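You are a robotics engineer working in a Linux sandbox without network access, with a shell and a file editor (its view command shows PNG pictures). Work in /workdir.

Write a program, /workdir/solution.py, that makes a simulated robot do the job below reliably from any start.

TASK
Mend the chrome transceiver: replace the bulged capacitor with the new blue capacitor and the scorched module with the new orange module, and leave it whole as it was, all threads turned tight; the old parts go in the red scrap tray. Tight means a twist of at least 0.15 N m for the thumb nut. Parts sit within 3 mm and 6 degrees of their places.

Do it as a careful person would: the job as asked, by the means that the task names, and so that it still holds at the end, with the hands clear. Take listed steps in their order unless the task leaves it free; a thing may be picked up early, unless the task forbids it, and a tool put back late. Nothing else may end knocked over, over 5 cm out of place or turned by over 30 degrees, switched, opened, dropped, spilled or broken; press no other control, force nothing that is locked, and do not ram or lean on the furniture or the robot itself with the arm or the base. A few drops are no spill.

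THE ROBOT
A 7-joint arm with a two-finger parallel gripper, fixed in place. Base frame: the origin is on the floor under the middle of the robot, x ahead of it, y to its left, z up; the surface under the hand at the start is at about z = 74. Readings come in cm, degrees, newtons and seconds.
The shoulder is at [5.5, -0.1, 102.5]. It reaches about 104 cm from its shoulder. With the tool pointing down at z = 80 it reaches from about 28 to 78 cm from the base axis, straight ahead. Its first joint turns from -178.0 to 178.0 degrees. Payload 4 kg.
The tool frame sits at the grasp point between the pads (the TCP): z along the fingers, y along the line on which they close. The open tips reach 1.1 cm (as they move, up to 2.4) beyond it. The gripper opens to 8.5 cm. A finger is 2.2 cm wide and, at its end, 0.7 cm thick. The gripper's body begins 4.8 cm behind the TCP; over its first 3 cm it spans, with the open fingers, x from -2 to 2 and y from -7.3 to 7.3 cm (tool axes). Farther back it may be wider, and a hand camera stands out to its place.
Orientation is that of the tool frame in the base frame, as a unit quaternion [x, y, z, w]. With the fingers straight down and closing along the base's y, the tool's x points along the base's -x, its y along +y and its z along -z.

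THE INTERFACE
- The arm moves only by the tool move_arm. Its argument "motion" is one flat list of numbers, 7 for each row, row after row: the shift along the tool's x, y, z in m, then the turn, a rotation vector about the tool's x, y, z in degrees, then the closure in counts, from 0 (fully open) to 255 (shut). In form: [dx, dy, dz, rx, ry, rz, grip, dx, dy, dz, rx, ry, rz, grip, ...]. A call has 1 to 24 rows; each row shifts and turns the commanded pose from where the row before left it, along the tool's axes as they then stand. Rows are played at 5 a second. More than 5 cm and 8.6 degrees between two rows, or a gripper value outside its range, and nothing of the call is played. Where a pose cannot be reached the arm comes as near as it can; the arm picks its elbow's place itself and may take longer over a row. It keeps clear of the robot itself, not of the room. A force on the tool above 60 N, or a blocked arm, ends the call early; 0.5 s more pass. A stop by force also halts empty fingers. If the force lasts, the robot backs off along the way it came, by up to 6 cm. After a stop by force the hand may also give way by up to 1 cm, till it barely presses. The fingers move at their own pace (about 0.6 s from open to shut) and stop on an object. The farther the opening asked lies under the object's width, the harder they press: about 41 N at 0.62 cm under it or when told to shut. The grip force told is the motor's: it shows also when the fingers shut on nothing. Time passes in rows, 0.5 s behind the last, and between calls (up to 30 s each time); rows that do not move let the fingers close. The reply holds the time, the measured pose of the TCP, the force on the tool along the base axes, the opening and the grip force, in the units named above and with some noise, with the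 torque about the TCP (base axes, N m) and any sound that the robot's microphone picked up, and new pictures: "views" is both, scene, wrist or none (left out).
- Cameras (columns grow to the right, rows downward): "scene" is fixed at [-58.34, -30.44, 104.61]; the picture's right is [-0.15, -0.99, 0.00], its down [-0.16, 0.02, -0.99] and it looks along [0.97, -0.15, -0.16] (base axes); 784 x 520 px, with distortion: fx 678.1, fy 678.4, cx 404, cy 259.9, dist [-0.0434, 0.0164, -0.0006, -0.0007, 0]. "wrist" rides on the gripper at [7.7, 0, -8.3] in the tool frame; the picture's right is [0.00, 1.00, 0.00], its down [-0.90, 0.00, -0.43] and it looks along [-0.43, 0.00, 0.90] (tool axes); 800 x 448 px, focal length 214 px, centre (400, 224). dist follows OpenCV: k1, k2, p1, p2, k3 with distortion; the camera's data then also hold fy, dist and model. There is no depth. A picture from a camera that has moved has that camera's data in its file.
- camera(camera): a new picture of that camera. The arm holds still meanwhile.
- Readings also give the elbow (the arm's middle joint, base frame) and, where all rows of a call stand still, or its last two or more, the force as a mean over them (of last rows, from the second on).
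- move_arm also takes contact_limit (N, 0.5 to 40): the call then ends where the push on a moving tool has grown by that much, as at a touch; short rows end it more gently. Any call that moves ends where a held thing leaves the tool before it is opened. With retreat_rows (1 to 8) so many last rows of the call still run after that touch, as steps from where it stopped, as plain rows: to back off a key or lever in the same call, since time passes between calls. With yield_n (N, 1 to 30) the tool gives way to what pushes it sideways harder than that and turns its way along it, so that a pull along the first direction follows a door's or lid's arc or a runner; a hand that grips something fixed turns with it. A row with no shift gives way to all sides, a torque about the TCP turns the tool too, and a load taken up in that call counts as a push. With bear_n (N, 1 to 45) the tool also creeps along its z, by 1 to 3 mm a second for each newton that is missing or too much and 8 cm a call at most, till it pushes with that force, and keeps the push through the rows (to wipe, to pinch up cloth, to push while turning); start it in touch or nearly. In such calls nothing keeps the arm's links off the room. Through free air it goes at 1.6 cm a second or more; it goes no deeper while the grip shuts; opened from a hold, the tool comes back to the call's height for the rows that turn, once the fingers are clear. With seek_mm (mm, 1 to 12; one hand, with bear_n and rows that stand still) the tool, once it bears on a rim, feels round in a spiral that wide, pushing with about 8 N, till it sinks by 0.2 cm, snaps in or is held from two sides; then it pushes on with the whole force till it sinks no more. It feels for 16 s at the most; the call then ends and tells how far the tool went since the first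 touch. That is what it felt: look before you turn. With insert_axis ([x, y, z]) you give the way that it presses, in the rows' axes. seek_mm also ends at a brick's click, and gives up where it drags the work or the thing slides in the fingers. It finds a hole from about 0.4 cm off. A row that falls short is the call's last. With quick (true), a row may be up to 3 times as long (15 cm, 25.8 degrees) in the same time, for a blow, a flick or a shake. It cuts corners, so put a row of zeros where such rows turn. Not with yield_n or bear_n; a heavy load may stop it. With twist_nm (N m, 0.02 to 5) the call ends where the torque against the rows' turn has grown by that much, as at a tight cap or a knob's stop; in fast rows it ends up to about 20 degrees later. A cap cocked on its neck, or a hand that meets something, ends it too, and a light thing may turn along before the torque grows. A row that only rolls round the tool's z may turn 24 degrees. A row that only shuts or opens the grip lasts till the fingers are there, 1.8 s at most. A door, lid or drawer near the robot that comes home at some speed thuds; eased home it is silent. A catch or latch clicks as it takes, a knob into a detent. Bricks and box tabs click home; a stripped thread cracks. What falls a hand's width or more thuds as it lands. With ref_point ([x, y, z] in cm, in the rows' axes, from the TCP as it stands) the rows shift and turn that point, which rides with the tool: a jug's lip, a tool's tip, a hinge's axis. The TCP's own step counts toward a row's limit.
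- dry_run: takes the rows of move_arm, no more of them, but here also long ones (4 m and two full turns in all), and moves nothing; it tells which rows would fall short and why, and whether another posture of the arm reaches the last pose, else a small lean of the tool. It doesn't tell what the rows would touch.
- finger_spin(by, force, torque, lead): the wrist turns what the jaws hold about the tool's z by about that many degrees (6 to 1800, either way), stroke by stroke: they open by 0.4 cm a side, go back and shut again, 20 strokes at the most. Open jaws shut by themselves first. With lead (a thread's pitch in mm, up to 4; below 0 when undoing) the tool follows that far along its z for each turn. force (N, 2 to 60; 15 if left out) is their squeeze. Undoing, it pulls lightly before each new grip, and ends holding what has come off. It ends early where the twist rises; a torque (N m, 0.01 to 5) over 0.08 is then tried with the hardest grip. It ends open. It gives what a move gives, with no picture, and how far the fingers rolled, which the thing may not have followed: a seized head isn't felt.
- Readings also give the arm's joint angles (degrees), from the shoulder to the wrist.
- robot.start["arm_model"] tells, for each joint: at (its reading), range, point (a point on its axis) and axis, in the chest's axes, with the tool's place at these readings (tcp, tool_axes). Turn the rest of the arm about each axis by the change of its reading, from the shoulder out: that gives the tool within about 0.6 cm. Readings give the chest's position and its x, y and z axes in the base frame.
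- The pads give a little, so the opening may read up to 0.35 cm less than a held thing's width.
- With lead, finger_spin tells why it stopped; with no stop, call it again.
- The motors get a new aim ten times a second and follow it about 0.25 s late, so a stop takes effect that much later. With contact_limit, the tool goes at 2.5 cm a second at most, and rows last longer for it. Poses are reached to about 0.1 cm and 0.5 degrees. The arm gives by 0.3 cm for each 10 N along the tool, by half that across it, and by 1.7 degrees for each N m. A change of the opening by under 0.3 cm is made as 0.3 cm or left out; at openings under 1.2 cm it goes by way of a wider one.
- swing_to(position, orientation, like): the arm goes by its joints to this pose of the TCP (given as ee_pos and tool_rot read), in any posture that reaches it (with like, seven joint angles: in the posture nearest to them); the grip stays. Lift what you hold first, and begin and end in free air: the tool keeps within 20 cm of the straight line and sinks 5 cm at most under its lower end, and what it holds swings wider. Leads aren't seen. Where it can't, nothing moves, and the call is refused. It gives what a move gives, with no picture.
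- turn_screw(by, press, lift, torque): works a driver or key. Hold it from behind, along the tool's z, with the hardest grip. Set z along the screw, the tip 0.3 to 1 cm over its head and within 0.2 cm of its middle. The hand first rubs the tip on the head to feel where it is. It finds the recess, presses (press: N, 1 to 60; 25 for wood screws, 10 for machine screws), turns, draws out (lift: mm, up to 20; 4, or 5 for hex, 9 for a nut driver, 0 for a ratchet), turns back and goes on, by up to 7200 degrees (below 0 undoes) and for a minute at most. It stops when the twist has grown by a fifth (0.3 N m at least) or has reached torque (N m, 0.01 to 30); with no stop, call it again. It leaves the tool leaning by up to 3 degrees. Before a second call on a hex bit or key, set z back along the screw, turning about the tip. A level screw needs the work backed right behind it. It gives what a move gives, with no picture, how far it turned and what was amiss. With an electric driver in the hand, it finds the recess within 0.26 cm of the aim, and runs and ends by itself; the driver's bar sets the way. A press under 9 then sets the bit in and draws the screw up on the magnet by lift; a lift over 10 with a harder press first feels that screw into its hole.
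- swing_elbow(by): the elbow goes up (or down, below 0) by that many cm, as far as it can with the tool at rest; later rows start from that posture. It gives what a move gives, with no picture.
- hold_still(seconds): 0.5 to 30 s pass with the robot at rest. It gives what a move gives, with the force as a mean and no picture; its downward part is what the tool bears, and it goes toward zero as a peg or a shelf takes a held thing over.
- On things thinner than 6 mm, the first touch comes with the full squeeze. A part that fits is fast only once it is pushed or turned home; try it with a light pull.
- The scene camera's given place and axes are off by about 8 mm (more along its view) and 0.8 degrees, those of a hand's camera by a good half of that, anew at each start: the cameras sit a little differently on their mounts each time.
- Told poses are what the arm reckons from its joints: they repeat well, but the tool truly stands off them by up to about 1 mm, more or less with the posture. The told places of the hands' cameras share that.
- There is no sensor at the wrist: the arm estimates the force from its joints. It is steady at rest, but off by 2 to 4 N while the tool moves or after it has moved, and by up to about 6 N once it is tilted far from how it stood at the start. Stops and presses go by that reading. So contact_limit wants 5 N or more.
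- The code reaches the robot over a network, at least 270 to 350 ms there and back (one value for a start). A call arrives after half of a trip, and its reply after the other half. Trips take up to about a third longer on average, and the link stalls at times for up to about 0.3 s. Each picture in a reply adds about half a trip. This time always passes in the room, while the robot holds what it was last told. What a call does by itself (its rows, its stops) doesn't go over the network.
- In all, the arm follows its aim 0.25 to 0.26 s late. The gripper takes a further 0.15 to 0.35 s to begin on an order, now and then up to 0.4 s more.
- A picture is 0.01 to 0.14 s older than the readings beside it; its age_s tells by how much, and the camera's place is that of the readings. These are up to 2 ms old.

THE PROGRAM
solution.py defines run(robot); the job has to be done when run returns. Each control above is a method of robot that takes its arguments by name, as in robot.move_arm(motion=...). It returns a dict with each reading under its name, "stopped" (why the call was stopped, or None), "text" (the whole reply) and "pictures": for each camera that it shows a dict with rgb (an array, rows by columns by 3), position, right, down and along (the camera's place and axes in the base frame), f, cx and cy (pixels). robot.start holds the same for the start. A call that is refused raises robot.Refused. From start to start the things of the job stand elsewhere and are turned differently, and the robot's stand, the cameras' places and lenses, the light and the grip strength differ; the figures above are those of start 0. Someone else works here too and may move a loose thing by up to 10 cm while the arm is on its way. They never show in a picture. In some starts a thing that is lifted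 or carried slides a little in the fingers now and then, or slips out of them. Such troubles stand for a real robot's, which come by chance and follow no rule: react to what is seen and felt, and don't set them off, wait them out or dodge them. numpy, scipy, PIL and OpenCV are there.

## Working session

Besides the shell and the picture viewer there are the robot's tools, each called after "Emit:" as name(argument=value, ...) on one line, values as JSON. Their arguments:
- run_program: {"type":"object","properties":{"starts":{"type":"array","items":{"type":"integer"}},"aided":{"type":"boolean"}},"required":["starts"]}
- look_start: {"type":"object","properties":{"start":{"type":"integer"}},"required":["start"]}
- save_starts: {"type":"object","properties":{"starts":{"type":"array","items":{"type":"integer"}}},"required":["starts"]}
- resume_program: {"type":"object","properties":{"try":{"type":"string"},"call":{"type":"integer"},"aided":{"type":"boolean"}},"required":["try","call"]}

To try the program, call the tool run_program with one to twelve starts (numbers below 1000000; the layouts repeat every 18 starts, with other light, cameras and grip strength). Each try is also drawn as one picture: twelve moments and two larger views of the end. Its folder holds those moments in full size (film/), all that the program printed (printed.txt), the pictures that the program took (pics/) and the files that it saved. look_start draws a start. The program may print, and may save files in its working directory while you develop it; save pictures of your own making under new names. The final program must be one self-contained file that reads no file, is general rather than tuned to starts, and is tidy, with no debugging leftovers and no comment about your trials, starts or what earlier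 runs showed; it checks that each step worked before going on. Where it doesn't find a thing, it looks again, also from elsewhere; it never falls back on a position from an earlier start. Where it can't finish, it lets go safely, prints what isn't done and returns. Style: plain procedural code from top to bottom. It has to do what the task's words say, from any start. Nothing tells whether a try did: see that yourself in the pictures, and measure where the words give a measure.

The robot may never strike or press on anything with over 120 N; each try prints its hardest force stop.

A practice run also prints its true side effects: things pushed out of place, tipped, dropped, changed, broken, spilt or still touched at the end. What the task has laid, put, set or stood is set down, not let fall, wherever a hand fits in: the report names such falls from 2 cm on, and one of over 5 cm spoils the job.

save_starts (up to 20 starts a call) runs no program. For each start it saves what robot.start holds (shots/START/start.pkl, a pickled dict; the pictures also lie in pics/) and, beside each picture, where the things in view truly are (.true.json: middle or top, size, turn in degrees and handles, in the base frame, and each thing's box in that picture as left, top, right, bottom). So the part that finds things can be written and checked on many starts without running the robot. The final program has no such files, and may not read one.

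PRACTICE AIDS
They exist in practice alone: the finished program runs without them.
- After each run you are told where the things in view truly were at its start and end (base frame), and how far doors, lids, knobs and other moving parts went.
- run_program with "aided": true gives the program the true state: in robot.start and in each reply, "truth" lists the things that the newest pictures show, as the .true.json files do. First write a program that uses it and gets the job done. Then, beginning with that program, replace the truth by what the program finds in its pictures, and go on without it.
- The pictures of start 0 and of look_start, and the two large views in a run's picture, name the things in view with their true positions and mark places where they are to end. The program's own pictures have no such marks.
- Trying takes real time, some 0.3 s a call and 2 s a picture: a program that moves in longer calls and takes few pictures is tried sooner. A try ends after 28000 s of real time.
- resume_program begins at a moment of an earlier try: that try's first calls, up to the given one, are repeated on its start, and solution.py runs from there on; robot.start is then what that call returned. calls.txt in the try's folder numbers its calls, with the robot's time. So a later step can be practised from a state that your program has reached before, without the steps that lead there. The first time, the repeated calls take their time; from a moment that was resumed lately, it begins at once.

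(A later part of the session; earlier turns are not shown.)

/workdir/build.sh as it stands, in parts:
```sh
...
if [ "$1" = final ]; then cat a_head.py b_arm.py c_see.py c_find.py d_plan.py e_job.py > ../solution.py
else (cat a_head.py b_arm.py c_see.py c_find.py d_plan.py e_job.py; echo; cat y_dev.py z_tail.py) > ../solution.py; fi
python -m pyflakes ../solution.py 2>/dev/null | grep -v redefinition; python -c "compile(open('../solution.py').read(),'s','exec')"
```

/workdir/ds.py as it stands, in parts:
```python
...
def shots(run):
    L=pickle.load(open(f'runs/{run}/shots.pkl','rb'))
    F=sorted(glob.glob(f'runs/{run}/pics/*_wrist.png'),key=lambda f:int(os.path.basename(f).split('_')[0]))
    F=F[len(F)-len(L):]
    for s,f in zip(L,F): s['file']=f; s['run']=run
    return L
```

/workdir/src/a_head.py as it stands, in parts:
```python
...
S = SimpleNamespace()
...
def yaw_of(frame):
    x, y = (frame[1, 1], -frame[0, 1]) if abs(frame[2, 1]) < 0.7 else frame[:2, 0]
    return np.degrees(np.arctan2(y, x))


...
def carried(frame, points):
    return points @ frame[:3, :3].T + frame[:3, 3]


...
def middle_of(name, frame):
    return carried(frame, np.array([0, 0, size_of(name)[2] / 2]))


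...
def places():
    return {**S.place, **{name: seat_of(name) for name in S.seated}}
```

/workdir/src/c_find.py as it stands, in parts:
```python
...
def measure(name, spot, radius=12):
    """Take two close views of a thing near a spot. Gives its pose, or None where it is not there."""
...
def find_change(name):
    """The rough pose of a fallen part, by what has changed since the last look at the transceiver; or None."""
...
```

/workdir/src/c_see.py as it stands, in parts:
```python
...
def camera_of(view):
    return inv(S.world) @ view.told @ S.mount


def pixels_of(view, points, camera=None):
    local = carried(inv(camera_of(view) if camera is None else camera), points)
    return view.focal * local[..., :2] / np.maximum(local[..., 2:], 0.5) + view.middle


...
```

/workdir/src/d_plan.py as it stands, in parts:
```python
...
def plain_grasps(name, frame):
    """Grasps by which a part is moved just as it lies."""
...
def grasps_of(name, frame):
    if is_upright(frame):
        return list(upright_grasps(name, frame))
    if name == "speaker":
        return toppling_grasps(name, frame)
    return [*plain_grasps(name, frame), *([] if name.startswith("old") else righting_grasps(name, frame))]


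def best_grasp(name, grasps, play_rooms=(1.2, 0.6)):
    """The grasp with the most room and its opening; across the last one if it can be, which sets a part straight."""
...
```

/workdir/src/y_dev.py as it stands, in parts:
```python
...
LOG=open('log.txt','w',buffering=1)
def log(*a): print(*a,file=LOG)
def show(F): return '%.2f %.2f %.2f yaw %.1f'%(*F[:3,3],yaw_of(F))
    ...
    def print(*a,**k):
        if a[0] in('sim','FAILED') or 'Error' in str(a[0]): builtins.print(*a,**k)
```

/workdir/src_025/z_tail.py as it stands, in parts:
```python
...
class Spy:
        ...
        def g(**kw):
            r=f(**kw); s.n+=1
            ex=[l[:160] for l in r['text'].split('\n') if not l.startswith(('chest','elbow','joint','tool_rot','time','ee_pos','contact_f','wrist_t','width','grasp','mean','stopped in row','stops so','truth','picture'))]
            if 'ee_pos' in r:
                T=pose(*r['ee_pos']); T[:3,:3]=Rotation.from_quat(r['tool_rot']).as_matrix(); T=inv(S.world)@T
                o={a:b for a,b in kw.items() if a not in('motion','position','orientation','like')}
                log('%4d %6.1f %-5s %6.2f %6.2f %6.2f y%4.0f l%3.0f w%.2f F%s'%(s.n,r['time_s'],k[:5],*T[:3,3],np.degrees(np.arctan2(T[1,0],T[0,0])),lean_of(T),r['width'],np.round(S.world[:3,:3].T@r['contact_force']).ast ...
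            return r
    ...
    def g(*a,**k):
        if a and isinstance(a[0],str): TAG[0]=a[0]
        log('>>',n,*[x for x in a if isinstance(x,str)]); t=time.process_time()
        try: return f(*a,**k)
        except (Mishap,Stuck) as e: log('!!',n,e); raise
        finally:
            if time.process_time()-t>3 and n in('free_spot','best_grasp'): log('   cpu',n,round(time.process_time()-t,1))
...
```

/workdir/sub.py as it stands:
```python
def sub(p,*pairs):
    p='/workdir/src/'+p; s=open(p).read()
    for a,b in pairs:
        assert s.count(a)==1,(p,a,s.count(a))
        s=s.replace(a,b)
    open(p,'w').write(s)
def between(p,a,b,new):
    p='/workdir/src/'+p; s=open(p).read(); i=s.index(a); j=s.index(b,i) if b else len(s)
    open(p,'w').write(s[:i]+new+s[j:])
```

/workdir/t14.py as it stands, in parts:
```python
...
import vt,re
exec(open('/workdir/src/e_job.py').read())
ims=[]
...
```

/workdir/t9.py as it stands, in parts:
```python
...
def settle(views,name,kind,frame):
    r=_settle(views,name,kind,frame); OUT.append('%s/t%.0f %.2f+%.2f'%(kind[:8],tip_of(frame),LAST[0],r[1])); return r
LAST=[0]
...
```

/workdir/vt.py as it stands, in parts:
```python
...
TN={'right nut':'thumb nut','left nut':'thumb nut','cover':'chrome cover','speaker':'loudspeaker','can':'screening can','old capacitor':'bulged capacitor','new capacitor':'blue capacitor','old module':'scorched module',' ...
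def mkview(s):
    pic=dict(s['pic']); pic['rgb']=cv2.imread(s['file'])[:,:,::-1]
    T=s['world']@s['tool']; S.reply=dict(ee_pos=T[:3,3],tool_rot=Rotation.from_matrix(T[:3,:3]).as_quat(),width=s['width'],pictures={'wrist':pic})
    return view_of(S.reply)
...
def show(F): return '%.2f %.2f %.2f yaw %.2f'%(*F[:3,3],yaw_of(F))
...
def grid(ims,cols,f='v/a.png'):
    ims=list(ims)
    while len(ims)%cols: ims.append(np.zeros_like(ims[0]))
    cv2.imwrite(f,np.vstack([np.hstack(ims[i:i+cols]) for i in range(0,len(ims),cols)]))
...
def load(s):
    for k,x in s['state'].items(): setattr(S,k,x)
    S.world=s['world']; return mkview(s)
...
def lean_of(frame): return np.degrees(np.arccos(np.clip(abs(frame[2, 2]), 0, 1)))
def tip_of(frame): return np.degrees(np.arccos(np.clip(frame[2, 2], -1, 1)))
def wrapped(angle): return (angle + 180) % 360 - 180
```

Emit:
run_program(starts=[1,2,3,4,5,6,7,8], aided=true)

```text
start 1: the program ran to its end; ended at 2611 s after 919 calls; force stops 0; side effects: rp can on the floor; rp scorched was dropped, not set down; picture: runs/027_start1/film.png
truly, at the start (base frame, cm): chrome cover middle [43.0, -35.9, 81.0], turned -135.0 degrees; blue capacitor middle [31.4, -25.6, 74.9], turned -136.0 degrees; orange module middle [13.5, -47.5, 75.2], turned 123.0 degrees; thumb nut middle [49.2, -29.7, 81.4], turned -135.0 degrees; thumb nut middle [36.8, -42.1, 81.4], turned -135.0 degrees; red scrap tray top [30.6, -49.9, 74.4], turned -148.0 degrees; red scrap tray middle [30.6, -49.9, 75.1], turned -148.0 degrees; short bubble sheet middle [14.0, -61.4, 74.2], its own corners [[10.5, -47.9, 74.2], [0.6, -57.8, 74.2], [17.5, -74.8, 74.2], [27.4, -64.9, 74.2]], 100% lying open
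truly, at the end (base frame, cm): 
FAILED can
FAILED right nut
sim 2610.9 real 1968 cpu 297

start 2: the program ran to its end; ended at 2063 s after 697 calls; force stops 0; side effects: none; picture: runs/027_start2/film.png
truly, at the start (base frame, cm): chrome cover middle [43.0, -50.1, 81.0], turned -135.0 degrees; blue capacitor middle [25.1, -61.0, 74.9], turned -43.0 degrees; orange module middle [27.8, -45.1, 75.2], turned 149.0 degrees; thumb nut middle [49.2, -43.9, 81.4], turned -135.0 degrees; thumb nut middle [36.8, -56.3, 81.4], turned -135.0 degrees; red scrap tray top [31.0, -68.5, 74.4], turned -135.0 degrees; transceiver chassis middle [42.5, -49.6, 77.7], turned -135.0 degrees; red scrap tray middle [31.0, -68.5, 75.1], turned -135.0 degrees
truly, at the end (base frame, cm): loudspeaker middle [48.6, -35.3, 74.8], turned 40.0 degrees; chrome cover middle [65.0, -35.3, 76.2], turned -135.0 degrees; blue capacitor middle [29.5, -43.8, 75.2], turned 129.0 degrees; orange module middle [32.4, -39.5, 75.2], turned 135.0 degrees; screening can middle [38.1, -33.7, 75.5], turned -135.0 degrees; thumb nut middle [14.1, -56.5, 75.2], turned 45.0 degrees; thumb nut middle [31.5, -56.9, 75.2], turned -27.0 degrees; bulged capacitor middle [29.9, -69.7, 75.7], turned 135.0 degrees; scorched module middle [32.6, -66.8, 75.6], turned -135.0 degrees; red scrap tray top [31.0, -68.5, 74.4], turned -135.0 degrees; transceiver chassis middle [42.5, -49.6, 77.7], turned -135.0 degrees; red scrap tray middle [31.0, -68.5, 75.1], turned -135.0 degrees; short bubble sheet middle [14.0, -75.5, 74.2], its own corners [[10.5, -62.1, 74.2], [0.6, -72.0, 74.2], [17.5, -89.0, 74.2], [27.4, -79.1, 74.2]], 100% lying open; transceiver leaflet middle [67.9, -65.1, 87.3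], turned -138.0 degrees
FAILED speaker
FAILED right nut
sim 2062.8 real 1517 cpu 159

start 3: the program ran to its end; ended at 1841 s after 589 calls; force stops 0; side effects: none; picture: runs/027_start3/film.png
truly, at the start (base frame, cm): chrome cover middle [43.0, -50.1, 81.0], turned -135.0 degrees; blue capacitor middle [55.6, -37.7, 74.9], turned -105.0 degrees; orange module middle [18.8, -52.2, 75.2], turned -111.0 degrees; thumb nut middle [49.2, -43.9, 81.4], turned -135.0 degrees; thumb nut middle [36.8, -56.3, 81.4], turned -135.0 degrees
truly, at the end (base frame, cm): loudspeaker middle [41.7, -30.3, 74.8], turned -45.0 degrees; chrome cover middle [64.4, -29.0, 76.2], turned 135.0 degrees; blue capacitor middle [46.1, -56.6, 75.9], turned 132.0 degrees; orange module middle [49.4, -32.3, 75.2], turned 101.0 degrees; screening can middle [32.5, -39.5, 75.5], turned -135.0 degrees; thumb nut middle [59.2, -42.3, 75.2], turned 14.0 degrees; thumb nut middle [54.4, -37.3, 75.2], turned -1.0 degrees; bulged capacitor middle [32.1, -67.3, 75.3], turned 57.0 degrees; scorched module middle [29.2, -70.1, 75.6], turned 75.0 degrees; red scrap tray top [31.0, -68.5, 74.4], turned -135.0 degrees; transceiver chassis middle [42.5, -49.6, 77.7], turned -135.0 degrees; transceiver leaflet middle [57.1, -73.0, 87.3], turned -131.0 degrees; red scrap tray middle [31.0, -68.5, 75.1], turned -135.0 degrees
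FAILED new capacitor
sim 1840.4 real 1384 cpu 113

start 4: the program ran to its end; ended at 1994 s after 671 calls; force stops 0; side effects: rp bulged was dropped, not set down; picture: runs/027_start4/film.png
truly, at the start (base frame, cm): chrome cover middle [43.0, 50.1, 81.0], turned -45.0 degrees; blue capacitor middle [43.6, 28.6, 74.9], turned 81.0 degrees; orange module middle [59.0, 24.6, 75.2], turned 86.0 degrees; thumb nut middle [36.8, 56.3, 81.4], turned -45.0 degrees; thumb nut middle [49.2, 43.8, 81.4], turned -45.0 degrees; red scrap tray top [61.4, 38.0, 74.4], turned -45.0 degrees; short bubble sheet middle [68.4, 21.1, 74.2], its own corners [[55.0, 17.5, 74.2], [64.9, 7.6, 74.2], [81.9, 24.6, 74.2], [72.0, 34.5, 74.2]], 100% lying open; red scrap tray middle [61.4, 38.0, 75.1], turned -45.0 degrees
truly, at the end (base frame, cm): loudspeaker middle [23.2, 48.7, 74.8], turned -135.0 degrees; chrome cover middle [22.5, 66.4, 76.2], turned -45.0 degrees; blue capacitor middle [34.0, 53.5, 76.2], turned 172.0 degrees; orange module middle [33.1, 40.2, 75.2], turned 135.0 degrees; screening can middle [28.5, 42.0, 76.1], turned -136.0 degrees; thumb nut middle [52.2, 19.6, 75.2], turned -15.0 degrees; thumb nut middle [41.7, 28.7, 75.2], turned 118.0 degrees; bulged capacitor middle [44.9, 57.9, 75.9], turned -133.0 degrees; scorched module middle [61.1, 38.4, 75.6], turned -105.0 degrees; red scrap tray top [61.4, 38.0, 74.4], turned -45.0 degrees; transceiver chassis middle [42.5, 49.6, 77.7], turned -45.0 degrees; transceiver leaflet middle [54.8, 76.0, 87.3], turned -33.0 degrees; red scrap tray middle [61.4, 38.0, 75.1], turned -45.0 degrees
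FAILED old capacitor
FAILED can
FAILED new capacitor
sim 1993.6 real 1486 cpu 133

start 5: the program ran to its end; ended at 2156 s after 720 calls; force stops 0; side effects: rp bulged was dropped, not set down; picture: runs/027_start5/film.png
truly, at the start (base frame, cm): chrome cover middle [46.5, -53.6, 81.0], turned -135.0 degrees; blue capacitor middle [19.0, -59.5, 74.9], turned 116.0 degrees; orange module middle [35.5, -43.0, 75.2], turned -126.0 degrees; thumb nut middle [52.7, -47.4, 81.4], turned -135.0 degrees; thumb nut middle [40.3, -59.8, 81.4], turned -135.0 degrees; red scrap tray top [33.4, -67.7, 74.4], turned -170.0 degrees; transceiver chassis middle [46.1, -53.1, 77.7], turned -135.0 degrees; red scrap tray middle [33.4, -67.7, 75.1], turned -170.0 degrees
truly, at the end (base frame, cm): loudspeaker middle [47.6, -44.5, 78.8], turned -45.0 degrees; chrome cover middle [64.8, -35.2, 76.2], turned -135.0 degrees; blue capacitor middle [29.5, -50.8, 75.2], turned -54.0 degrees; orange module middle [33.8, -46.6, 75.2], turned -135.0 degrees; screening can middle [40.9, -38.1, 75.5], turned 45.0 degrees; thumb nut middle [20.3, -57.2, 75.2], turned 22.0 degrees; thumb nut middle [41.9, -54.7, 76.2], turned 175.0 degrees; bulged capacitor middle [29.8, -71.0, 75.3], turned -43.0 degrees; scorched module middle [34.1, -67.8, 75.6], turned 100.0 degrees; red scrap tray top [33.4, -67.7, 74.4], turned -170.0 degrees; transceiver chassis middle [46.1, -53.1, 77.7], turned -135.0 degrees; red scrap tray middle [33.4, -67.7, 75.1], turned -170.0 degrees; short bubble sheet middle [17.5, -79.1, 74.2], its own corners [[14.0, -65.6, 74.2], [4.1, -75.5, 74.2], [21.1, -92.5, 74.2], [31.0, -82.6, 74.2]], 100% lying open
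FAILED speaker
FAILED right nut
sim 2156.1 real 1591 cpu 155

start 6: the program ran to its end; ended at 3072 s after 1056 calls; force stops 0; side effects: rp nut1 on the floor; rp bulged was dropped, not set down; picture: runs/027_start6/film.png
truly, at the start (base frame, cm): chrome cover middle [43.0, -43.0, 81.0], turned -135.0 degrees; blue capacitor middle [21.0, -51.6, 75.4], turned 123.0 degrees; orange module middle [25.1, -44.1, 75.2], turned -66.0 degrees; thumb nut middle [49.2, -36.8, 81.4], turned -135.0 degrees; thumb nut middle [36.8, -49.2, 81.4], turned -135.0 degrees; red scrap tray top [31.3, -59.1, 74.4], turned -136.0 degrees; red scrap tray middle [31.3, -59.1, 75.1], turned -136.0 degrees; short bubble sheet middle [14.0, -68.4, 74.2], its own corners [[10.5, -55.0, 74.2], [0.6, -64.9, 74.2], [17.5, -81.9, 74.2], [27.4, -72.0, 74.2]], 100% lying open; transceiver chassis middle [42.5, -42.5, 77.7], turned -135.0 degrees
truly, at the end (base frame, cm): loudspeaker middle [41.5, -23.1, 74.8], turned 135.0 degrees; chrome cover middle [61.5, -24.6, 76.2], turned -135.0 degrees; blue capacitor middle [49.3, -18.3, 75.2], turned -123.0 degrees; orange module middle [52.2, -16.8, 75.0], turned 44.0 degrees; screening can middle [32.5, -32.4, 75.5], turned 45.0 degrees; thumb nut middle [12.4, -52.2, 75.2], turned -90.0 degrees; scorched module middle [31.8, -59.2, 75.4], turned -27.0 degrees; red scrap tray top [31.3, -59.1, 74.4], turned -135.0 degrees; transceiver chassis middle [42.5, -42.5, 77.7], turned -135.0 degrees
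FAILED old capacitor
FAILED new module
FAILED right nut
FAILED new capacitor
sim 3071.5 real 2079 cpu 277

start 7: the program ran to its end; ended at 2597 s after 853 calls; force stops 0; side effects: none; picture: runs/027_start7/film.png
truly, at the start (base frame, cm): chrome cover middle [39.4, -39.5, 81.0], turned -135.0 degrees; blue capacitor middle [12.2, -53.3, 74.9], turned 113.0 degrees; orange module middle [14.6, -42.1, 75.2], turned 99.0 degrees; thumb nut middle [45.7, -33.2, 81.4], turned -135.0 degrees; thumb nut middle [33.2, -45.7, 81.4], turned -135.0 degrees; red scrap tray top [24.8, -55.4, 74.4], turned 140.0 degrees; transceiver chassis middle [39.0, -39.0, 77.7], turned -135.0 degrees; red scrap tray middle [24.8, -55.4, 75.1], turned 140.0 degrees
truly, at the end (base frame, cm): loudspeaker middle [36.7, -18.9, 74.8], turned -97.0 degrees; chrome cover middle [57.9, -21.1, 76.2], turned -135.0 degrees; blue capacitor middle [46.5, -15.5, 75.2], turned 144.0 degrees; orange module middle [15.1, -41.4, 75.0], turned 30.0 degrees; screening can middle [30.2, -27.2, 75.5], turned -129.0 degrees; thumb nut middle [19.0, -37.4, 75.2], turned -107.0 degrees; thumb nut middle [24.6, -33.1, 75.2], turned -178.0 degrees; bulged capacitor middle [25.7, -56.2, 75.3], turned 175.0 degrees; scorched module middle [22.8, -53.8, 75.6], turned 140.0 degrees; red scrap tray top [24.8, -55.4, 74.4], turned 140.0 degrees; transceiver chassis middle [39.0, -39.0, 77.7], turned -135.0 degrees; transceiver leaflet middle [61.7, -49.3, 87.3], turned -144.0 degrees
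FAILED speaker
FAILED new module
sim 2597.2 real 1819 cpu 214

start 8: the program ran to its end; ended at 2455 s after 856 calls; force stops 0; side effects: rp module on the floor; rp scorched was dropped, not set down; picture: runs/027_start8/film.png
truly, at the start (base frame, cm): chrome cover middle [50.1, -43.0, 81.0], turned -135.0 degrees; blue capacitor middle [25.3, -57.9, 74.9], turned -90.0 degrees; orange module middle [22.8, -48.2, 75.2], turned -84.0 degrees; thumb nut middle [56.3, -36.8, 81.4], turned -135.0 degrees; thumb nut middle [43.8, -49.2, 81.4], turned -135.0 degrees; red scrap tray top [39.9, -59.8, 74.4], turned 21.0 degrees; short bubble sheet middle [21.1, -68.5, 74.2], its own corners [[17.5, -55.0, 74.2], [7.6, -64.9, 74.2], [24.6, -81.9, 74.2], [34.5, -72.0, 74.2]], 100% lying open; red scrap tray middle [39.9, -59.8, 75.1], turned 21.0 degrees; transceiver chassis middle [49.6, -42.5, 77.7], turned -135.0 degrees
truly, at the end (base frame, cm): loudspeaker middle [51.7, -34.2, 79.0], turned -24.0 degrees; chrome cover middle [68.5, -24.6, 76.2], turned -135.0 degrees; blue capacitor middle [49.4, -22.5, 74.9], turned -170.0 degrees; screening can middle [39.4, -32.3, 75.5], turned -135.0 degrees; thumb nut middle [29.6, -40.9, 75.2], turned -106.0 degrees; thumb nut middle [44.4, -27.4, 75.2], turned -5.0 degrees; bulged capacitor middle [41.6, -59.3, 75.3], turned 153.0 degrees; scorched module middle [37.3, -61.1, 75.4], turned -34.0 degrees; red scrap tray top [40.0, -59.8, 74.4], turned 21.0 degrees; transceiver chassis middle [49.6, -42.5, 77.7], turned -135.0 degrees; red scrap tray middle [40.0, -59.8, 75.1], turned 21.0 degrees
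FAILED speaker
FAILED new module
FAILED new capacitor
sim 2454.8 real 1707 cpu 208
```

```bash
cd /workdir; cat > sc.py <<'E'
import sys,re
# compact view of drop episodes
for r in sys.argv[1:]:
    print('==',r); on=False; t=''; last=None; rep=0
    for l in open(f'runs/{r}/log.txt'):
        m=re.match(r' *(\d+) +([\d.]+) ',l)
        if m: t=m.group(1); continue
        l=l.rstrip()
        if l.startswith('!! DROP'): on=True; buf=[]
        if not on or l.startswith('      ') or l.startswith('   chassis') or 'inhand' in l or l.startswith('   set_down'): continue
        if l.startswith('>>') and not any(k in l for k in('fish_out','take_up','park')): continue
        if l.startswith('!!') and not l.startswith(('!! DROP','!! RESULT')):
            msg=l.split(' ',2)[2]
            if msg==last: continue
            last=msg; l='!! '+msg
        else: last=None
        buf.append(t+' '+l[:125])
        if l.startswith('!! RESULT'):
            on=False
            if 'FAILED' in l: print('\n'.join(buf[:12]+buf[-1:]))
            else: print(buf[0][:40],'ok',sum('!!' in b for b in buf)-2,'mishaps')
E
python sc.py runs/027_start{1,2,3,4} 2>&1 | head -0; python sc.py 027_start{1,2,3,4}
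```

```text
== 027_start1
== 027_start2
== 027_start3
== 027_start4
```

```bash
cd /workdir; ls runs/027_start1; grep -n "DROP\|RESULT" runs/027_start1/log.txt | head; tail -5 runs/027_start1/log.txt | cut -c1-200
```

```text
bare.npy
calls.txt
film
film.png
log.txt
pics
printed.txt
shots.pkl
solution.py
```

```bash
cd /workdir; ls -la runs/027_start*/log.txt runs/027_start*/shots.pkl runs/027_start1/; ls runs/027_start1/pics | wc -l; cat runs/027_start1/printed.txt; df -h . | tail -1; ls -la runs/026_start5/
```

```text
-rw-r--r-- 1 agent agent      0 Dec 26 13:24 runs/027_start1/log.txt
-rw-r--r-- 1 agent agent 459842 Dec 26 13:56 runs/027_start1/shots.pkl
-rw-r--r-- 1 agent agent      0 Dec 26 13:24 runs/027_start2/log.txt
-rw-r--r-- 1 agent agent 517878 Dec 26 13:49 runs/027_start2/shots.pkl
-rw-r--r-- 1 agent agent      0 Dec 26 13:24 runs/027_start3/log.txt
-rw-r--r-- 1 agent agent 433895 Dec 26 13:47 runs/027_start3/shots.pkl
-rw-r--r-- 1 agent agent      0 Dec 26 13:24 runs/027_start4/log.txt
-rw-r--r-- 1 agent agent 474652 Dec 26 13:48 runs/027_start4/shots.pkl
-rw-r--r-- 1 agent agent      0 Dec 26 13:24 runs/027_start5/log.txt
-rw-r--r-- 1 agent agent 446151 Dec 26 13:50 runs/027_start5/shots.pkl
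-rw-r--r-- 1 agent agent      0 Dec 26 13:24 runs/027_start6/log.txt
-rw-r--r-- 1 agent agent 786808 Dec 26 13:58 runs/027_start6/shots.pkl
-rw-r--r-- 1 agent agent      0 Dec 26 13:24 runs/027_start7/log.txt
-rw-r--r-- 1 agent agent 706833 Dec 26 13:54 runs/027_start7/shots.pkl
-rw-r--r-- 1 agent agent      0 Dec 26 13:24 runs/027_start8/log.txt
-rw-r--r-- 1 agent agent 602830 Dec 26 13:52 runs/027_start8/shots.pkl

runs/027_start1/:
total 1948
drwxr-xr-x  4 agent agent    4096 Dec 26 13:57 .
drwxr-xr-x 94 agent agent    4096 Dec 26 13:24 ..
-rw-r--r--  1 agent agent   15616 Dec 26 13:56 bare.npy
-rw-r--r--  1 agent agent   19838 Jan  1  1970 calls.txt
drwxr-xr-x  2 agent agent    4096 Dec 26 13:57 film
-rw-r--r--  1 agent agent 1385652 Jan  1  1970 film.png
-rw-r--r--  1 agent agent       0 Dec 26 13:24 log.txt
drwxr-xr-x  2 agent agent   20480 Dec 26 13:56 pics
-rw-r--r--  1 agent agent      57 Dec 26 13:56 printed.txt
-rw-r--r--  1 agent agent  459842 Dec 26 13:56 shots.pkl
-rw-r--r--  1 agent agent   69242 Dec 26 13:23 solution.py
580
FAILED can
FAILED right nut
sim 2610.9 real 1968 cpu 297
/dev/vda        252G  5.6G   76G   7% /
total 1796
drwxr-xr-x  4 agent agent    4096 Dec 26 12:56 .
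drwxr-xr-x 94 agent agent    4096 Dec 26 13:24 ..
-rw-r--r--  1 agent agent   15616 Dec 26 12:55 bare.npy
-rw-r--r--  1 agent agent    7354 Jan  1  1970 calls.txt
drwxr-xr-x  2 agent agent    4096 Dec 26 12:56 film
-rw-r--r--  1 agent agent 1364841 Jan  1  1970 film.png
-rw-r--r--  1 agent agent   49228 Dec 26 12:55 log.txt
drwxr-xr-x  2 agent agent   12288 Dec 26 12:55 pics
-rw-r--r--  1 agent agent     907 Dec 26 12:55 printed.txt
-rw-r--r--  1 agent agent  294364 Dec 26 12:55 shots.pkl
-rw-r--r--  1 agent agent   64276 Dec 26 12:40 solution.py
```

```bash
cd /workdir; python - <<'E'
from sub import *
sub('y_dev.py',("def log(*a): print(*a,file=LOG)","def log(*a): LOG.write(' '.join(map(str,a))+'\\n')"))
E
cat ds.py; sed -n 300,312p runs/027_start2/calls.txt
cat > t16.py <<'E'
from vt import *
import sys
for r in sys.argv[1:]:
    print('==',r); L=shots(r); last=None; on=False
    for s in L:
        if s['tag'].startswith('find_change'): on=True
        if not on: continue
        st=s['state']; name=st['fallen'] or s['name']
        if name not in TN or name=='tray': continue
        S.world=s['world']
        c=[(carried(inv(S.world),np.array(t['centre'])),t) for t in s['truth'] or [] if t['name']==TN[name] and 'centre' in t]
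        if 'nut' in name and 'left nut' in st['place']: c=[x for x in c if norm(x[0][:2]-st['place']['left nut'][:2,3])>1.5]
        d=' '.join('%.1f %.1f %.1f t%d y%d'%(*p,t['tilt'],wrapped(t['yaw']-yaw_of(S.world))) for p,t in c)
        key=(name,s['tag'].split('/')[0] if s['tag'].startswith('find_change') else '',tuple(np.round(c[0][0]/1.5)) if c else None,st['held'])
        if c and key!=last and (s['tag'].startswith('find_change') or key[2:]!=last[2:]): print(s['call'],s['tag'][:22],name,'HELD' if st['held'] else '',d); last=key
E
python t16.py 027_start{1,2,3,4}
```

```text
import pickle,glob,os,cv2,numpy as np
def shots(run):
    L=pickle.load(open(f'runs/{run}/shots.pkl','rb'))
    F=sorted(glob.glob(f'runs/{run}/pics/*_wrist.png'),key=lambda f:int(os.path.basename(f).split('_')[0]))
    F=F[len(F)-len(L):]
    for s,f in zip(L,F): s['file']=f; s['run']=run
    return L
300 1106.5 s move_arm
301 1109.0 s swing_to
302 1110.3 s move_arm
303 1114.9 s move_arm
304 1117.2 s swing_to
305 1118.3 s move_arm
306 1123.1 s move_arm
307 1124.7 s move_arm
308 1126.2 s move_arm
309 1127.6 s move_arm
310 1129.4 s swing_to
311 1130.6 s move_arm
312 1134.3 s swing_to
== 027_start1
234 find_change/find_chang speaker  -9.2 -14.6 74.8 t180 y87
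251 hand_log/scenario/run speaker HELD -9.2 -14.6 87.2 t180 y87
602 measure/locate/locate new module  29.2 -12.7 75.2 t0 y-101
621 mark_up/measure/recove new module  18.3 0.3 75.6 t0 y-109
887 mark_up/measure/locate new capacitor  20.1 -16.2 74.9 t90 y-87
== 027_start2
233 find_change/find_chang speaker  -14.5 -6.6 74.8 t180 y175
324 find_chassis/find_chas old capacitor  -4.1 1.1 76.3 t0 y0
332 hand_log/travel/measur old capacitor HELD -4.0 1.2 86.5 t0 y0
334 measure/locate/locate old capacitor HELD 16.5 -2.1 86.6 t6 y-89
336 measure/locate/locate old capacitor HELD 26.6 -2.1 86.6 t6 y-89
348 find_chassis/find_chas can  -8.0 -15.1 75.5 t0 y0
363 find_change/find_chang can  -6.4 -19.3 75.5 t180 y0
404 hand_log/travel/set_do can HELD -6.3 -19.2 87.6 t180 y0
417 find_chassis/find_chas can  -32.0 -8.0 76.5 t90 y-179
428 hand_log/travel/set_do can HELD -32.0 -8.0 86.7 t90 y86
435 find_chassis/find_chas can  -25.1 -8.0 75.5 t0 y0
451 hand_log/scenario/run can HELD -25.1 -8.0 86.7 t0 y0
459 find_chassis/find_chas old module  3.9 1.1 76.2 t0 y0
467 hand_log/travel/measur old module HELD 3.9 1.2 86.7 t0 y0
469 measure/locate/locate old module HELD 16.5 -2.1 86.7 t6 y-89
471 measure/locate/locate old module HELD 26.6 -2.1 86.7 t6 y-89
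482 find_chassis/find_chas new module  7.2 -14.3 75.2 t0 y-75
497 find_change/find_chang new module  5.1 -3.7 76.2 t0 y-79
505 hand_log/travel/set_do new module HELD 5.2 -2.7 86.7 t1 y-83
512 find_chassis/find_chas new module  0.5 -16.0 75.2 t0 y-83
523 hand_log/scenario/run new module HELD 0.6 -16.0 86.7 t1 y-84
531 find_chassis/find_chas right nut  19.0 -16.1 75.2 t0 y141
546 find_change/find_chang right nut  13.3 -3.2 75.2 t67 y112
601 find_chassis/find_chas new capacitor  13.0 -16.0 75.2 t0 y34
616 find_change/find_chang new capacitor  -6.9 -2.2 75.9 t90 y-14
624 hand_log/travel/set_do new capacitor HELD -7.0 -2.3 86.7 t90 y-11
631 find_chassis/find_chas new capacitor  10.8 -16.0 74.9 t90 y-11
646 hand_log/travel/set_do new capacitor HELD 10.9 -16.0 87.3 t90 y-11
653 find_chassis/find_chas new capacitor  5.1 -14.1 74.9 t90 y18
668 hand_log/travel/set_do new capacitor HELD 5.2 -14.0 87.0 t89 y19
678 find_chassis/find_chas new capacitor  6.0 -15.0 75.2 t0 y-102
689 hand_log/scenario/run new capacitor HELD 6.2 -15.0 86.4 t1 y-102
== 027_start3
220 find_change/find_chang speaker  -17.5 -7.5 74.8 t180 y90
237 hand_log/scenario/run speaker HELD -17.5 -7.5 87.2 t180 y90
245 find_chassis/find_chas old capacitor  -4.1 1.2 76.3 t0 y0
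257 find_change/find_chang old capacitor  1.1 5.1 75.9 t90 y-163
265 hand_log/travel/measur old capacitor HELD 1.1 5.1 86.9 t86 y-164
267 measure/locate/locate old capacitor HELD 16.4 -1.7 86.9 t72 y-165
269 measure/locate/locate old capacitor HELD 26.4 -1.8 86.9 t72 y-165
280 find_chassis/find_chas can  0.0 -15.0 75.5 t0 y0
295 find_change/find_chang can  0.5 -13.0 75.5 t0 y0
317 hand_log/travel/set_do can HELD 0.4 -13.0 86.8 t0 y0
324 find_chassis/find_chas can  -0.1 -14.9 75.5 t0 y0
340 hand_log/scenario/run can HELD -0.1 -14.9 86.7 t0 y0
348 find_chassis/find_chas old module  3.9 1.1 76.2 t0 y0
356 hand_log/travel/measur old module HELD 3.9 1.1 86.7 t1 y0
358 measure/locate/locate old module HELD 16.4 -2.1 86.7 t6 y-89
360 measure/locate/locate old module HELD 26.3 -2.1 86.7 t6 y-89
371 find_chassis/find_chas new module  18.6 -15.6 75.2 t0 y24
386 find_change/find_chang new module  -1.6 -4.1 76.2 t180 y158
394 hand_log/travel/set_do new module HELD -1.5 -4.0 86.7 t180 y156
401 find_chassis/find_chas new module  14.9 -15.9 75.2 t180 y156
416 hand_log/travel/set_do new module HELD 14.8 -15.9 87.3 t179 y158
423 find_chassis/find_chas new module  28.0 -14.9 75.0 t90 y-149
438 hand_log/travel/set_do new module HELD 27.9 -15.0 87.2 t90 y-149
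445 find_chassis/find_chas new module  27.9 -15.0 75.2 t0 y-119
456 hand_log/scenario/run new module HELD 27.8 -15.0 86.7 t0 y-118
464 find_chassis/find_chas right nut  -17.1 -1.0 75.2 t0 y109
479 find_change/find_chang right nut  -14.0 -7.1 75.3 t90 y-131
496 hand_log/travel/set_do right nut HELD -14.1 -7.1 87.2 t91 y-135
503 find_chassis/find_chas right nut  -17.1 -1.0 75.3 t90 y167
514 hand_log/travel/set_do right nut HELD -17.1 -1.0 87.4 t90 y166
521 find_chassis/find_chas right nut  28.0 -14.9 75.2 t0 y134
532 hand_log/scenario/run right nut HELD 27.9 -14.9 87.0 t1 y135
540 find_chassis/find_chas new capacitor  8.0 -13.9 75.2 t0 y-5
555 find_change/find_chang new capacitor  2.3 6.8 75.9 t90 y-92
== 027_start4
210 find_change/find_chang speaker  -6.3 -3.2 80.2 t10 y-91
218 hand_log/travel/set_do speaker HELD -5.9 -2.9 91.0 t9 y-99
225 find_chassis/find_chas speaker  -11.6 -15.9 74.8 t0 y-104
236 hand_log/scenario/run speaker HELD -11.7 -15.9 87.2 t0 y-104
244 find_chassis/find_chas old capacitor  -4.2 1.2 76.3 t0 y0
256 find_change/find_chang old capacitor  -4.4 6.9 75.9 t90 y-87
284 find_chassis/find_chas can  -0.2 -14.9 75.5 t0 y0
299 find_change/find_chang can  0.5 -2.3 76.8 t172 y-4
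307 hand_log/travel/set_do can HELD 0.5 -2.1 86.9 t173 y-6
314 find_chassis/find_chas can  -0.1 -14.9 75.5 t180 y-5
330 hand_log/travel/set_do can HELD 0.1 -14.9 87.5 t180 y-5
337 find_chassis/find_chas can  -4.1 -16.0 76.1 t90 y-89
355 find_chassis/find_chas old module  3.8 1.3 76.2 t0 y0
367 find_change/find_chang old module  20.2 4.3 75.6 t0 y-2
388 hand_log/travel/set_do old module HELD 20.3 4.4 86.7 t0 y-3
399 find_chassis/find_chas new module  29.1 -6.6 75.2 t0 y131
414 find_change/find_chang new module  25.6 -3.0 75.5 t90 y151
426 hand_log/travel/set_do new module HELD 24.4 -3.1 87.8 t90 y81
433 find_chassis/find_chas new module  -0.1 -16.2 75.5 t90 y-1
452 hand_log/travel/set_do new module HELD -0.1 -16.2 87.7 t90 y-105
459 find_chassis/find_chas new module  21.0 -15.9 75.2 t0 y-179
470 hand_log/scenario/run new module HELD 21.0 -15.9 86.6 t0 y-179
478 find_chassis/find_chas right nut  13.8 -16.0 75.2 t0 y-151
493 find_change/find_chang right nut  10.8 -13.1 75.2 t67 y155
510 hand_log/travel/set_do right nut HELD 10.9 -13.1 87.0 t67 y155
517 find_chassis/find_chas right nut  13.8 -16.0 75.2 t67 y155
528 hand_log/travel/set_do right nut HELD 13.7 -16.1 87.3 t67 y155
535 find_chassis/find_chas right nut  14.1 -15.9 75.2 t0 y165
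546 hand_log/scenario/run right nut HELD 14.1 -16.0 87.0 t0 y166
554 find_chassis/find_chas new capacitor  6.7 -15.2 74.9 t90 y-49
569 hand_log/travel/set_do new capacitor HELD 6.7 -15.3 87.2 t90 y-50
579 find_chassis/find_chas new capacitor  -22.1 -15.3 75.2 t0 y-149
594 find_change/find_chang new capacitor  -9.0 -3.9 76.2 t25 y-154
```

```bash
cd /workdir; python t16.py 027_start{5,6,7,8} | grep -v "old.*HELD\|hand_log/travel/set_do"
```

```text
== 027_start5
207 find_change/find_chang speaker  -8.1 -6.7 80.8 t12 y97
235 find_change/find_chang speaker  -7.6 -5.3 79.0 t40 y103
244 find_change/find_chang speaker  -7.6 -5.2 79.0 t41 y104
253 find_change/find_chang speaker  -7.6 -5.3 79.0 t40 y105
262 find_change/find_chang speaker  -7.6 -5.2 79.0 t41 y104
271 find_change/find_chang speaker  -7.6 -5.3 79.0 t40 y104
280 find_chassis/find_chas old capacitor  -4.1 1.1 76.3 t0 y0
292 find_change/find_chang old capacitor  24.0 0.3 75.3 t90 y91
323 find_chassis/find_chas can  6.9 -15.0 75.5 t0 y0
338 find_change/find_chang can  4.5 -3.0 76.8 t174 y-15
375 find_chassis/find_chas can  -7.0 -14.9 76.5 t90 y179
393 find_chassis/find_chas can  -7.1 -14.9 75.5 t0 y-179
409 hand_log/scenario/run can HELD -7.1 -14.9 86.7 t0 y-179
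417 find_chassis/find_chas old module  4.0 1.1 76.2 t0 y0
440 find_chassis/find_chas new module  0.2 -15.4 75.2 t0 y8
455 find_change/find_chang new module  -1.4 -5.4 76.5 t159 y-173
483 find_chassis/find_chas new module  4.8 -15.6 75.2 t180 y155
505 find_chassis/find_chas new module  -14.0 -14.9 75.5 t90 y0
531 find_chassis/find_chas new module  -14.0 -14.0 75.2 t0 y0
542 hand_log/scenario/run new module HELD -14.0 -14.0 86.7 t0 y0
550 find_chassis/find_chas right nut  -33.0 -15.1 75.2 t0 y89
565 find_change/find_chang right nut  5.7 -3.8 76.2 t180 y-56
583 find_change/find_chang right nut  5.0 -3.7 76.2 t180 y-55
628 find_chassis/find_chas new capacitor  13.1 -16.0 75.2 t0 y161
643 find_change/find_chang new capacitor  -2.2 0.2 75.9 t90 y-12
658 find_chassis/find_chas new capacitor  -14.8 -13.7 74.9 t90 y-6
680 find_chassis/find_chas new capacitor  10.0 -14.1 74.9 t90 y22
702 find_chassis/find_chas new capacitor  -14.1 -13.1 75.2 t0 y77
713 hand_log/scenario/run new capacitor HELD -14.0 -13.0 86.6 t1 y77
== 027_start6
237 find_change/find_chang speaker  -2.6 0.0 78.2 t28 y-58
252 find_chassis/find_chas speaker  -10.8 -14.4 74.8 t0 y-58
263 hand_log/scenario/run speaker HELD -10.7 -14.5 87.3 t1 y-58
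271 find_chassis/find_chas old capacitor  -3.9 0.9 76.3 t44 y13
280 find_change/find_chang old capacitor  -4.1 0.9 76.4 t62 y-15
321 find_chassis/find_chas old capacitor  -2.2 10.0 74.9 t90 y2
366 find_chassis/find_chas can  -0.2 -15.0 75.5 t0 y0
381 find_change/find_chang can  2.9 -3.9 77.1 t90 y4
396 find_chassis/find_chas can  -32.9 -13.9 76.1 t90 y9
417 find_chassis/find_chas can  -22.9 -14.0 75.5 t180 y90
440 find_chassis/find_chas can  -24.1 -13.0 76.5 t90 y-179
458 find_chassis/find_chas can  -24.2 -13.0 75.5 t0 y-179
474 hand_log/scenario/run can HELD -24.1 -12.9 86.4 t1 y-179
482 find_chassis/find_chas old module  3.9 1.2 76.2 t0 y0
494 find_change/find_chang old module  1.2 1.3 76.5 t83 y25
517 find_chassis/find_chas new module  13.3 -11.8 75.2 t0 y69
535 find_chassis/find_chas new module  -23.1 -13.1 75.2 t0 y60
550 find_change/find_chang new module  -14.2 -11.4 75.0 t90 y177
670 find_chassis/find_chas new module  -25.1 -12.0 75.0 t90 y177
733 find_chassis/find_chas right nut  7.0 -15.0 75.2 t0 y-173
748 find_change/find_chang right nut  0.7 -21.6 1.2 t68 y41
911 find_chassis/find_chas new capacitor  21.1 -16.0 75.2 t0 y-124
926 find_change/find_chang new capacitor  -2.8 -1.0 75.9 t90 y160
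944 find_chassis/find_chas new capacitor  10.3 -16.4 74.9 t90 y168
966 find_chassis/find_chas new capacitor  -22.1 -13.0 75.2 t0 y12
== 027_start7
207 find_change/find_chang speaker  -12.9 -16.7 74.8 t180 y37
382 find_chassis/find_chas old capacitor  -4.0 1.2 76.3 t0 y0
394 find_change/find_chang old capacitor  7.2 4.9 75.9 t90 y53
419 find_chassis/find_chas can  -1.0 -15.0 75.5 t0 y0
453 find_change/find_chang can  3.4 0.5 76.9 t8 y0
468 find_chassis/find_chas can  -27.4 -12.5 75.5 t0 y0
484 hand_log/scenario/run can HELD -27.4 -12.7 86.7 t0 y0
492 find_chassis/find_chas old module  4.0 1.1 76.3 t8 y0
504 find_change/find_chang old module  14.4 10.2 75.2 t180 y-140
536 find_chassis/find_chas new module  19.4 -15.7 75.2 t0 y-126
551 find_change/find_chang new module  -1.0 1.9 76.0 t90 y171
578 find_chassis/find_chas new module  19.0 -16.0 75.0 t90 y167
662 find_chassis/find_chas new module  18.7 -15.9 75.0 t90 y165
683 find_chassis/find_chas right nut  6.9 -14.9 75.2 t0 y-151
698 find_change/find_chang right nut  4.7 -13.0 75.3 t90 y-104
722 find_chassis/find_chas right nut  -22.8 -12.6 75.3 t90 y-88
740 find_chassis/find_chas right nut  -32.0 -13.0 75.3 t90 y30
758 find_chassis/find_chas right nut  -31.9 -13.1 75.2 t0 y-14
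769 hand_log/scenario/run right nut HELD -31.9 -13.1 87.0 t0 y-14
777 find_chassis/find_chas new capacitor  28.0 -15.0 75.2 t0 y-32
792 find_change/find_chang new capacitor  -4.8 4.1 75.9 t90 y-65
813 find_chassis/find_chas new capacitor  -21.7 -15.9 74.9 t90 y-66
835 find_chassis/find_chas new capacitor  28.0 -15.0 75.2 t0 y-87
846 hand_log/scenario/run new capacitor HELD 28.0 -15.0 86.5 t1 y-88
== 027_start8
209 find_change/find_chang speaker  -8.4 -6.9 80.8 t0 y87
224 find_change/find_chang speaker  -8.3 -6.4 80.8 t2 y84
237 find_change/find_chang speaker  -7.6 -5.0 79.0 t40 y101
282 find_chassis/find_chas old capacitor  -3.9 1.2 76.3 t0 y0
294 find_change/find_chang old capacitor  4.1 5.6 75.9 t90 y157
317 find_chassis/find_chas can  0.1 -15.0 75.5 t0 y0
332 find_change/find_chang can  2.5 -2.6 76.8 t7 y-12
347 find_chassis/find_chas can  -11.0 -14.8 75.5 t0 y-17
363 hand_log/scenario/run can HELD -11.0 -15.0 86.7 t0 y-17
371 find_chassis/find_chas old module  4.1 1.2 76.2 t0 y0
383 find_change/find_chang old module  26.8 -1.0 75.3 t61 y124
486 find_chassis/find_chas new module  23.1 -15.6 75.2 t0 y50
501 find_change/find_chang new module  38.7 -43.2 1.0 t90 y-149
602 find_chassis/find_chas right nut  7.0 -15.0 75.2 t0 y-174
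617 find_change/find_chang right nut  9.7 -14.0 75.3 t90 y-112
641 find_chassis/find_chas right nut  -9.0 -15.0 75.2 t0 y-134
654 find_chassis/find_chas right nut  -16.3 -15.2 75.2 t180 y-61
677 find_chassis/find_chas right nut  -13.0 -16.0 75.3 t90 y89
695 find_chassis/find_chas right nut  -8.0 -15.0 75.2 t0 y134
706 hand_log/scenario/run right nut HELD -8.0 -15.0 87.0 t0 y134
714 find_chassis/find_chas new capacitor  29.0 0.5 74.9 t90 y-35
736 find_chassis/find_chas new capacitor  -13.9 -15.0 74.9 t90 y-35
```

```bash
cd /workdir; cat > rp.py <<'E'
# replay recorded shots through the current vision code
from vt import *
import vt,re,sys
exec(open('/workdir/src/e_job.py').read())
Q=[]; VIEWS=[]
def nxt(*a,**k):
    s=Q.pop(0); keep=S.place; v=mkview(s); VIEWS.append(v); return v
vt.look=nxt; vt.snap=nxt; vt.travel=lambda g:None
OUT=[]
_settle=settle
def settle2(views,name,kind,frame):
    r=_settle(views,name,kind,frame); OUT.append('%s/t%.0f %.2f'%(kind[:10],tip_of(frame),r[1])); return r
vt.settle=settle2
_cot=colour_on_top
def cot(v,n,F):
    r=_cot(v,n,F); OUT.append('col t%.0f %.2f'%(tip_of(F),r)); return r
vt.colour_on_top=cot
def tr(s,name,near):
    c=[(norm(carried(inv(S.world),np.array(t['centre']))-near),t) for t in s['truth'] or [] if t['name']==TN[name] and 'centre' in t]
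    if not c: return np.full(3,np.nan),{'tilt':None,'yaw':0}
    t=min(c,key=lambda a:a[0])[1]
    return carried(inv(S.world),np.array(t['centre'])),t
def at(run,call,tag):
    L=shots(run); i=[k for k,s in enumerate(L) if s['call']>=call and s['tag'].startswith(tag)][0]
    S.bare=np.load(f'runs/{run}/bare.npy')
    a=[s for s in L[:i] if s['tag'].startswith('find_chassis')][-1]; va=load(a); e=va,places()
    load(L[i]); S.earlier=e; Q[:]=L[i:]; VIEWS.clear(); OUT.clear(); return L[i]
def report(s,name,F):
    if F is None: print('   none',OUT); return
    c,t=tr(s,name,middle_of(name,F)); print('   true',c,'err',middle_of(name,F)-c,'tilt',t['tilt'],round(tip_of(F)),'z',F[:3,2],OUT)
def try_grasp(name,grasps,rooms=(1.2,.6)):
    try: g,o=best_grasp(name,grasps,rooms); print('   grasp',show(g.goal),'lean %.0f w %.1f o %.1f cost %.2f'%(lean_of(g.goal),g.width,o,g.cost)); return g
    except Mishap as e: print('  ',e)
def meas(run,call,name,radius=12):
    s=at(run,call,'measure'); print(run,s['call'],name)
    near=middle_of(name,S.place[name]) if name in S.place else camera_of(mkview(s))[:3,3]
    c,t=tr(s,name,near)
    F=measure(name,c[:2],radius); report(s,name,F)
    if F is not None: try_grasp(name,grasps_of(name,F))
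    return F
def chg(run,call,name):
    s=at(run,call,'find_change'); print(run,s['call'],name,'change')
    F=find_change(name); report(s,name,F)
    if F is not None: try_grasp(name,plain_grasps(name,F),(3,2,1.2,.6))
    return F
def crop(v,p,half=40,scale=3):
    c=pixels_of(v,np.array(p)).astype(int); im=(255*np.clip(v.rgb*S.gains/255,0,1)**0.75).astype(np.uint8)[:,:,::-1]
    im=np.pad(im,((600,600),(600,600),(0,0)))[600+c[1]-half:600+c[1]+half,600+c[0]-half:600+c[0]+half]
    return cv2.resize(im,(128*scale,128*scale),interpolation=cv2.INTER_CUBIC)
def tags(run,a,b): print(run,' '.join('%d:%s'%(s['call'],s['tag'][:7]) for s in shots(run) if a<=s['call']<=b))
E
cat > t17.py <<'E'
from rp import *
ims=[]
for run,call,name in [('027_start2',233,'speaker'),('027_start1',234,'speaker'),('027_start7',207,'speaker'),('027_start2',546,'right nut'),('027_start4',337,'can'),('027_start6',670,'new module'),('027_start7',578,'new module'),('027_start6',966,'new capacitor'),('027_start8',736,'new capacitor')]:
    tags(run,call,call+40)
    try: F=meas(run,call,name)
    except Exception as e: print('EXC',repr(e)); F=None
    s=Q[0]; c,t=tr(s,name,middle_of(name,F) if F is not None else middle_of(name,S.place[name]))
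    for v in VIEWS[:2]: ims.append(crop(v,c,60 if name=='speaker' else 32,2))
grid(ims,6)
E
python t17.py
```

```text
027_start2 233:find_ch 235:measure 237:measure 246:find_ch 248:measure 250:measure 259:find_ch 261:measure 263:measure 272:find_ch
027_start2 235 speaker
   none ['speaker/t0 0.35', 'tipped spe/t90 0.17', 'tipped spe/t90 0.11']
027_start1 234:find_ch 236:measure 238:measure 240:find_ch 242:measure 244:measure 251:hand_lo 252:hand_lo 259:find_ch 271:find_ch
027_start1 236 speaker
   true [ -9.15 -14.6   74.8 ] err [-0.12  0.06  0.05] tilt 180 0 z [0. 0. 1.] ['speaker/t0 0.76', 'tipped spe/t90 0.22', 'tipped spe/t90 0.11']
   grasp -9.27 -14.54 76.60 yaw -3.10 lean 0 w 4.4 o 5.6 cost 0.00
027_start7 207:find_ch 209:measure 218:find_ch 220:measure 222:measure 224:find_ch 226:measure 228:measure 230:measure 232:measure 234:guesses 236:measure 238:guesses 240:measure 242:measure 244:guesses 246:measure
027_start7 209 speaker
   true [-12.91 -16.72  74.8 ] err [-0.   -0.08  0.05] tilt 180 0 z [0. 0. 1.] ['speaker/t0 0.53', 'tipped spe/t90 0.18', 'tipped spe/t90 0.21']
   the hand has no room to take the speaker
027_start2 546:find_ch 548:measure 550:measure 552:find_ch 554:measure 556:measure 565:find_ch 567:measure 569:measure 571:find_ch 573:measure 575:measure 577:find_ch 579:measure 581:measure 583:find_ch 585:measure
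027_start2 548 right nut
   true [13.3  -3.22 75.2 ] err [0.01 0.04 0.04] tilt 67 63 z [0.79 0.42 0.45] ['nut/t0 0.52', 'tipped nut/t180 0.54', 'tipped nut/t90 0.82', 'tipped nut/t90 0.80', 'tipped nut/t90 0.32', 'tipped nut/t90 0.49', 'tipped nut/t90 0.34', 'tipped nut/t90 0.43', 'tipped nut/t90 0.43', 'tipped nut/t63 0.92', 'tipped nut/t63 0.92', 'tipped nut/t63 0.63', 'tipped nut/t63 0.44', 'tipped nut/t63 0.44', 'tipped nut/t63 0.50', 'tipped nut/t63 0.44', 'tipped nut/t63 0.34']
   the hand has no room to take the right nut
027_start4 337:find_ch 339:measure 341:measure 355:find_ch 367:find_ch 369:measure 371:measure 373:measure 375:measure 377:find_ch
027_start4 339 can
   true [ -4.11 -16.    76.1 ] err [ 0.26  0.03 -0.05] tilt 90 90 z [ 1. -0.  0.] ['can/t0 0.35', 'can on end/t90 0.41', 'can on sid/t90 0.84']
   grasp -2.61 -15.98 77.99 yaw 179.91 lean 28 w 4.9 o 5.5 cost 0.39
027_start6 670:find_ch 672:measure 674:measure 676:mark_up 678:mark_up 680:mark_up 682:mark_up 691:find_ch 693:measure 695:measure 697:mark_up 699:mark_up 701:mark_up 703:mark_up
027_start6 672 new module
   true [-25.05 -12.02  75.  ] err [0.36 0.   0.5 ] tilt 90 90 z [ 0.05  1.   -0.  ] ['new module/t0 0.77', 'col t0 1.00', 'col t0 1.00', 'new module/t90 0.92', 'new module/t90 0.60', 'col t90 1.00', 'col t90 1.00', 'col t90 1.00', 'col t90 0.74']
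   grasp -24.63 -10.77 76.89 yaw -92.92 lean 28 w 2.0 o 3.2 cost 0.39
027_start7 578:find_ch 580:measure 582:measure 584:mark_up 586:mark_up 588:mark_up 590:mark_up 599:find_ch 601:measure 603:measure 605:mark_up 607:mark_up 609:mark_up 611:mark_up
027_start7 580 new module
   true [ 18.98 -16.    75.  ] err [-0.04 -0.04  0.5 ] tilt 90 90 z [-0.21 -0.98 -0.  ] ['new module/t0 0.76', 'col t0 1.00', 'col t0 1.00', 'new module/t90 0.97', 'new module/t90 0.65', 'col t90 1.00', 'col t90 1.00', 'col t90 1.00', 'col t90 0.80']
   grasp 19.11 -15.23 78.68 yaw -102.17 lean 20 w 2.0 o 3.2 cost 1.43
027_start6 966:find_ch 968:measure 970:measure 979:find_ch 981:measure 983:measure 992:find_ch 994:measure 996:measure 1005:find_ch
027_start6 968 new capacitor
   true [-22.08 -13.01  75.2 ] err [ 0.19 -0.    0.  ] tilt 0 0 z [0. 0. 1.] ['new capaci/t0 0.98', 'col t0 0.00', 'col t0 0.00']
   grasp -21.89 -13.01 77.70 yaw -92.71 lean 0 w 1.8 o 3.0 cost 0.00
027_start8 736:find_ch 738:measure 740:measure 742:mark_up 744:mark_up 753:find_ch 755:measure 757:measure 759:mark_up 761:mark_up 772:find_ch 774:measure 776:measure
027_start8 738 new capacitor
   true [-13.93 -14.97  74.9 ] err [-0.07  0.07  0.  ] tilt 90 90 z [0.57 0.82 0.  ] ['tipped cap/t90 0.85', 'col t90 0.00', 'col t90 0.58']
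   grasp -13.18 -13.73 76.85 yaw -124.84 lean 35 w 1.8 o 3.0 cost 0.32
```

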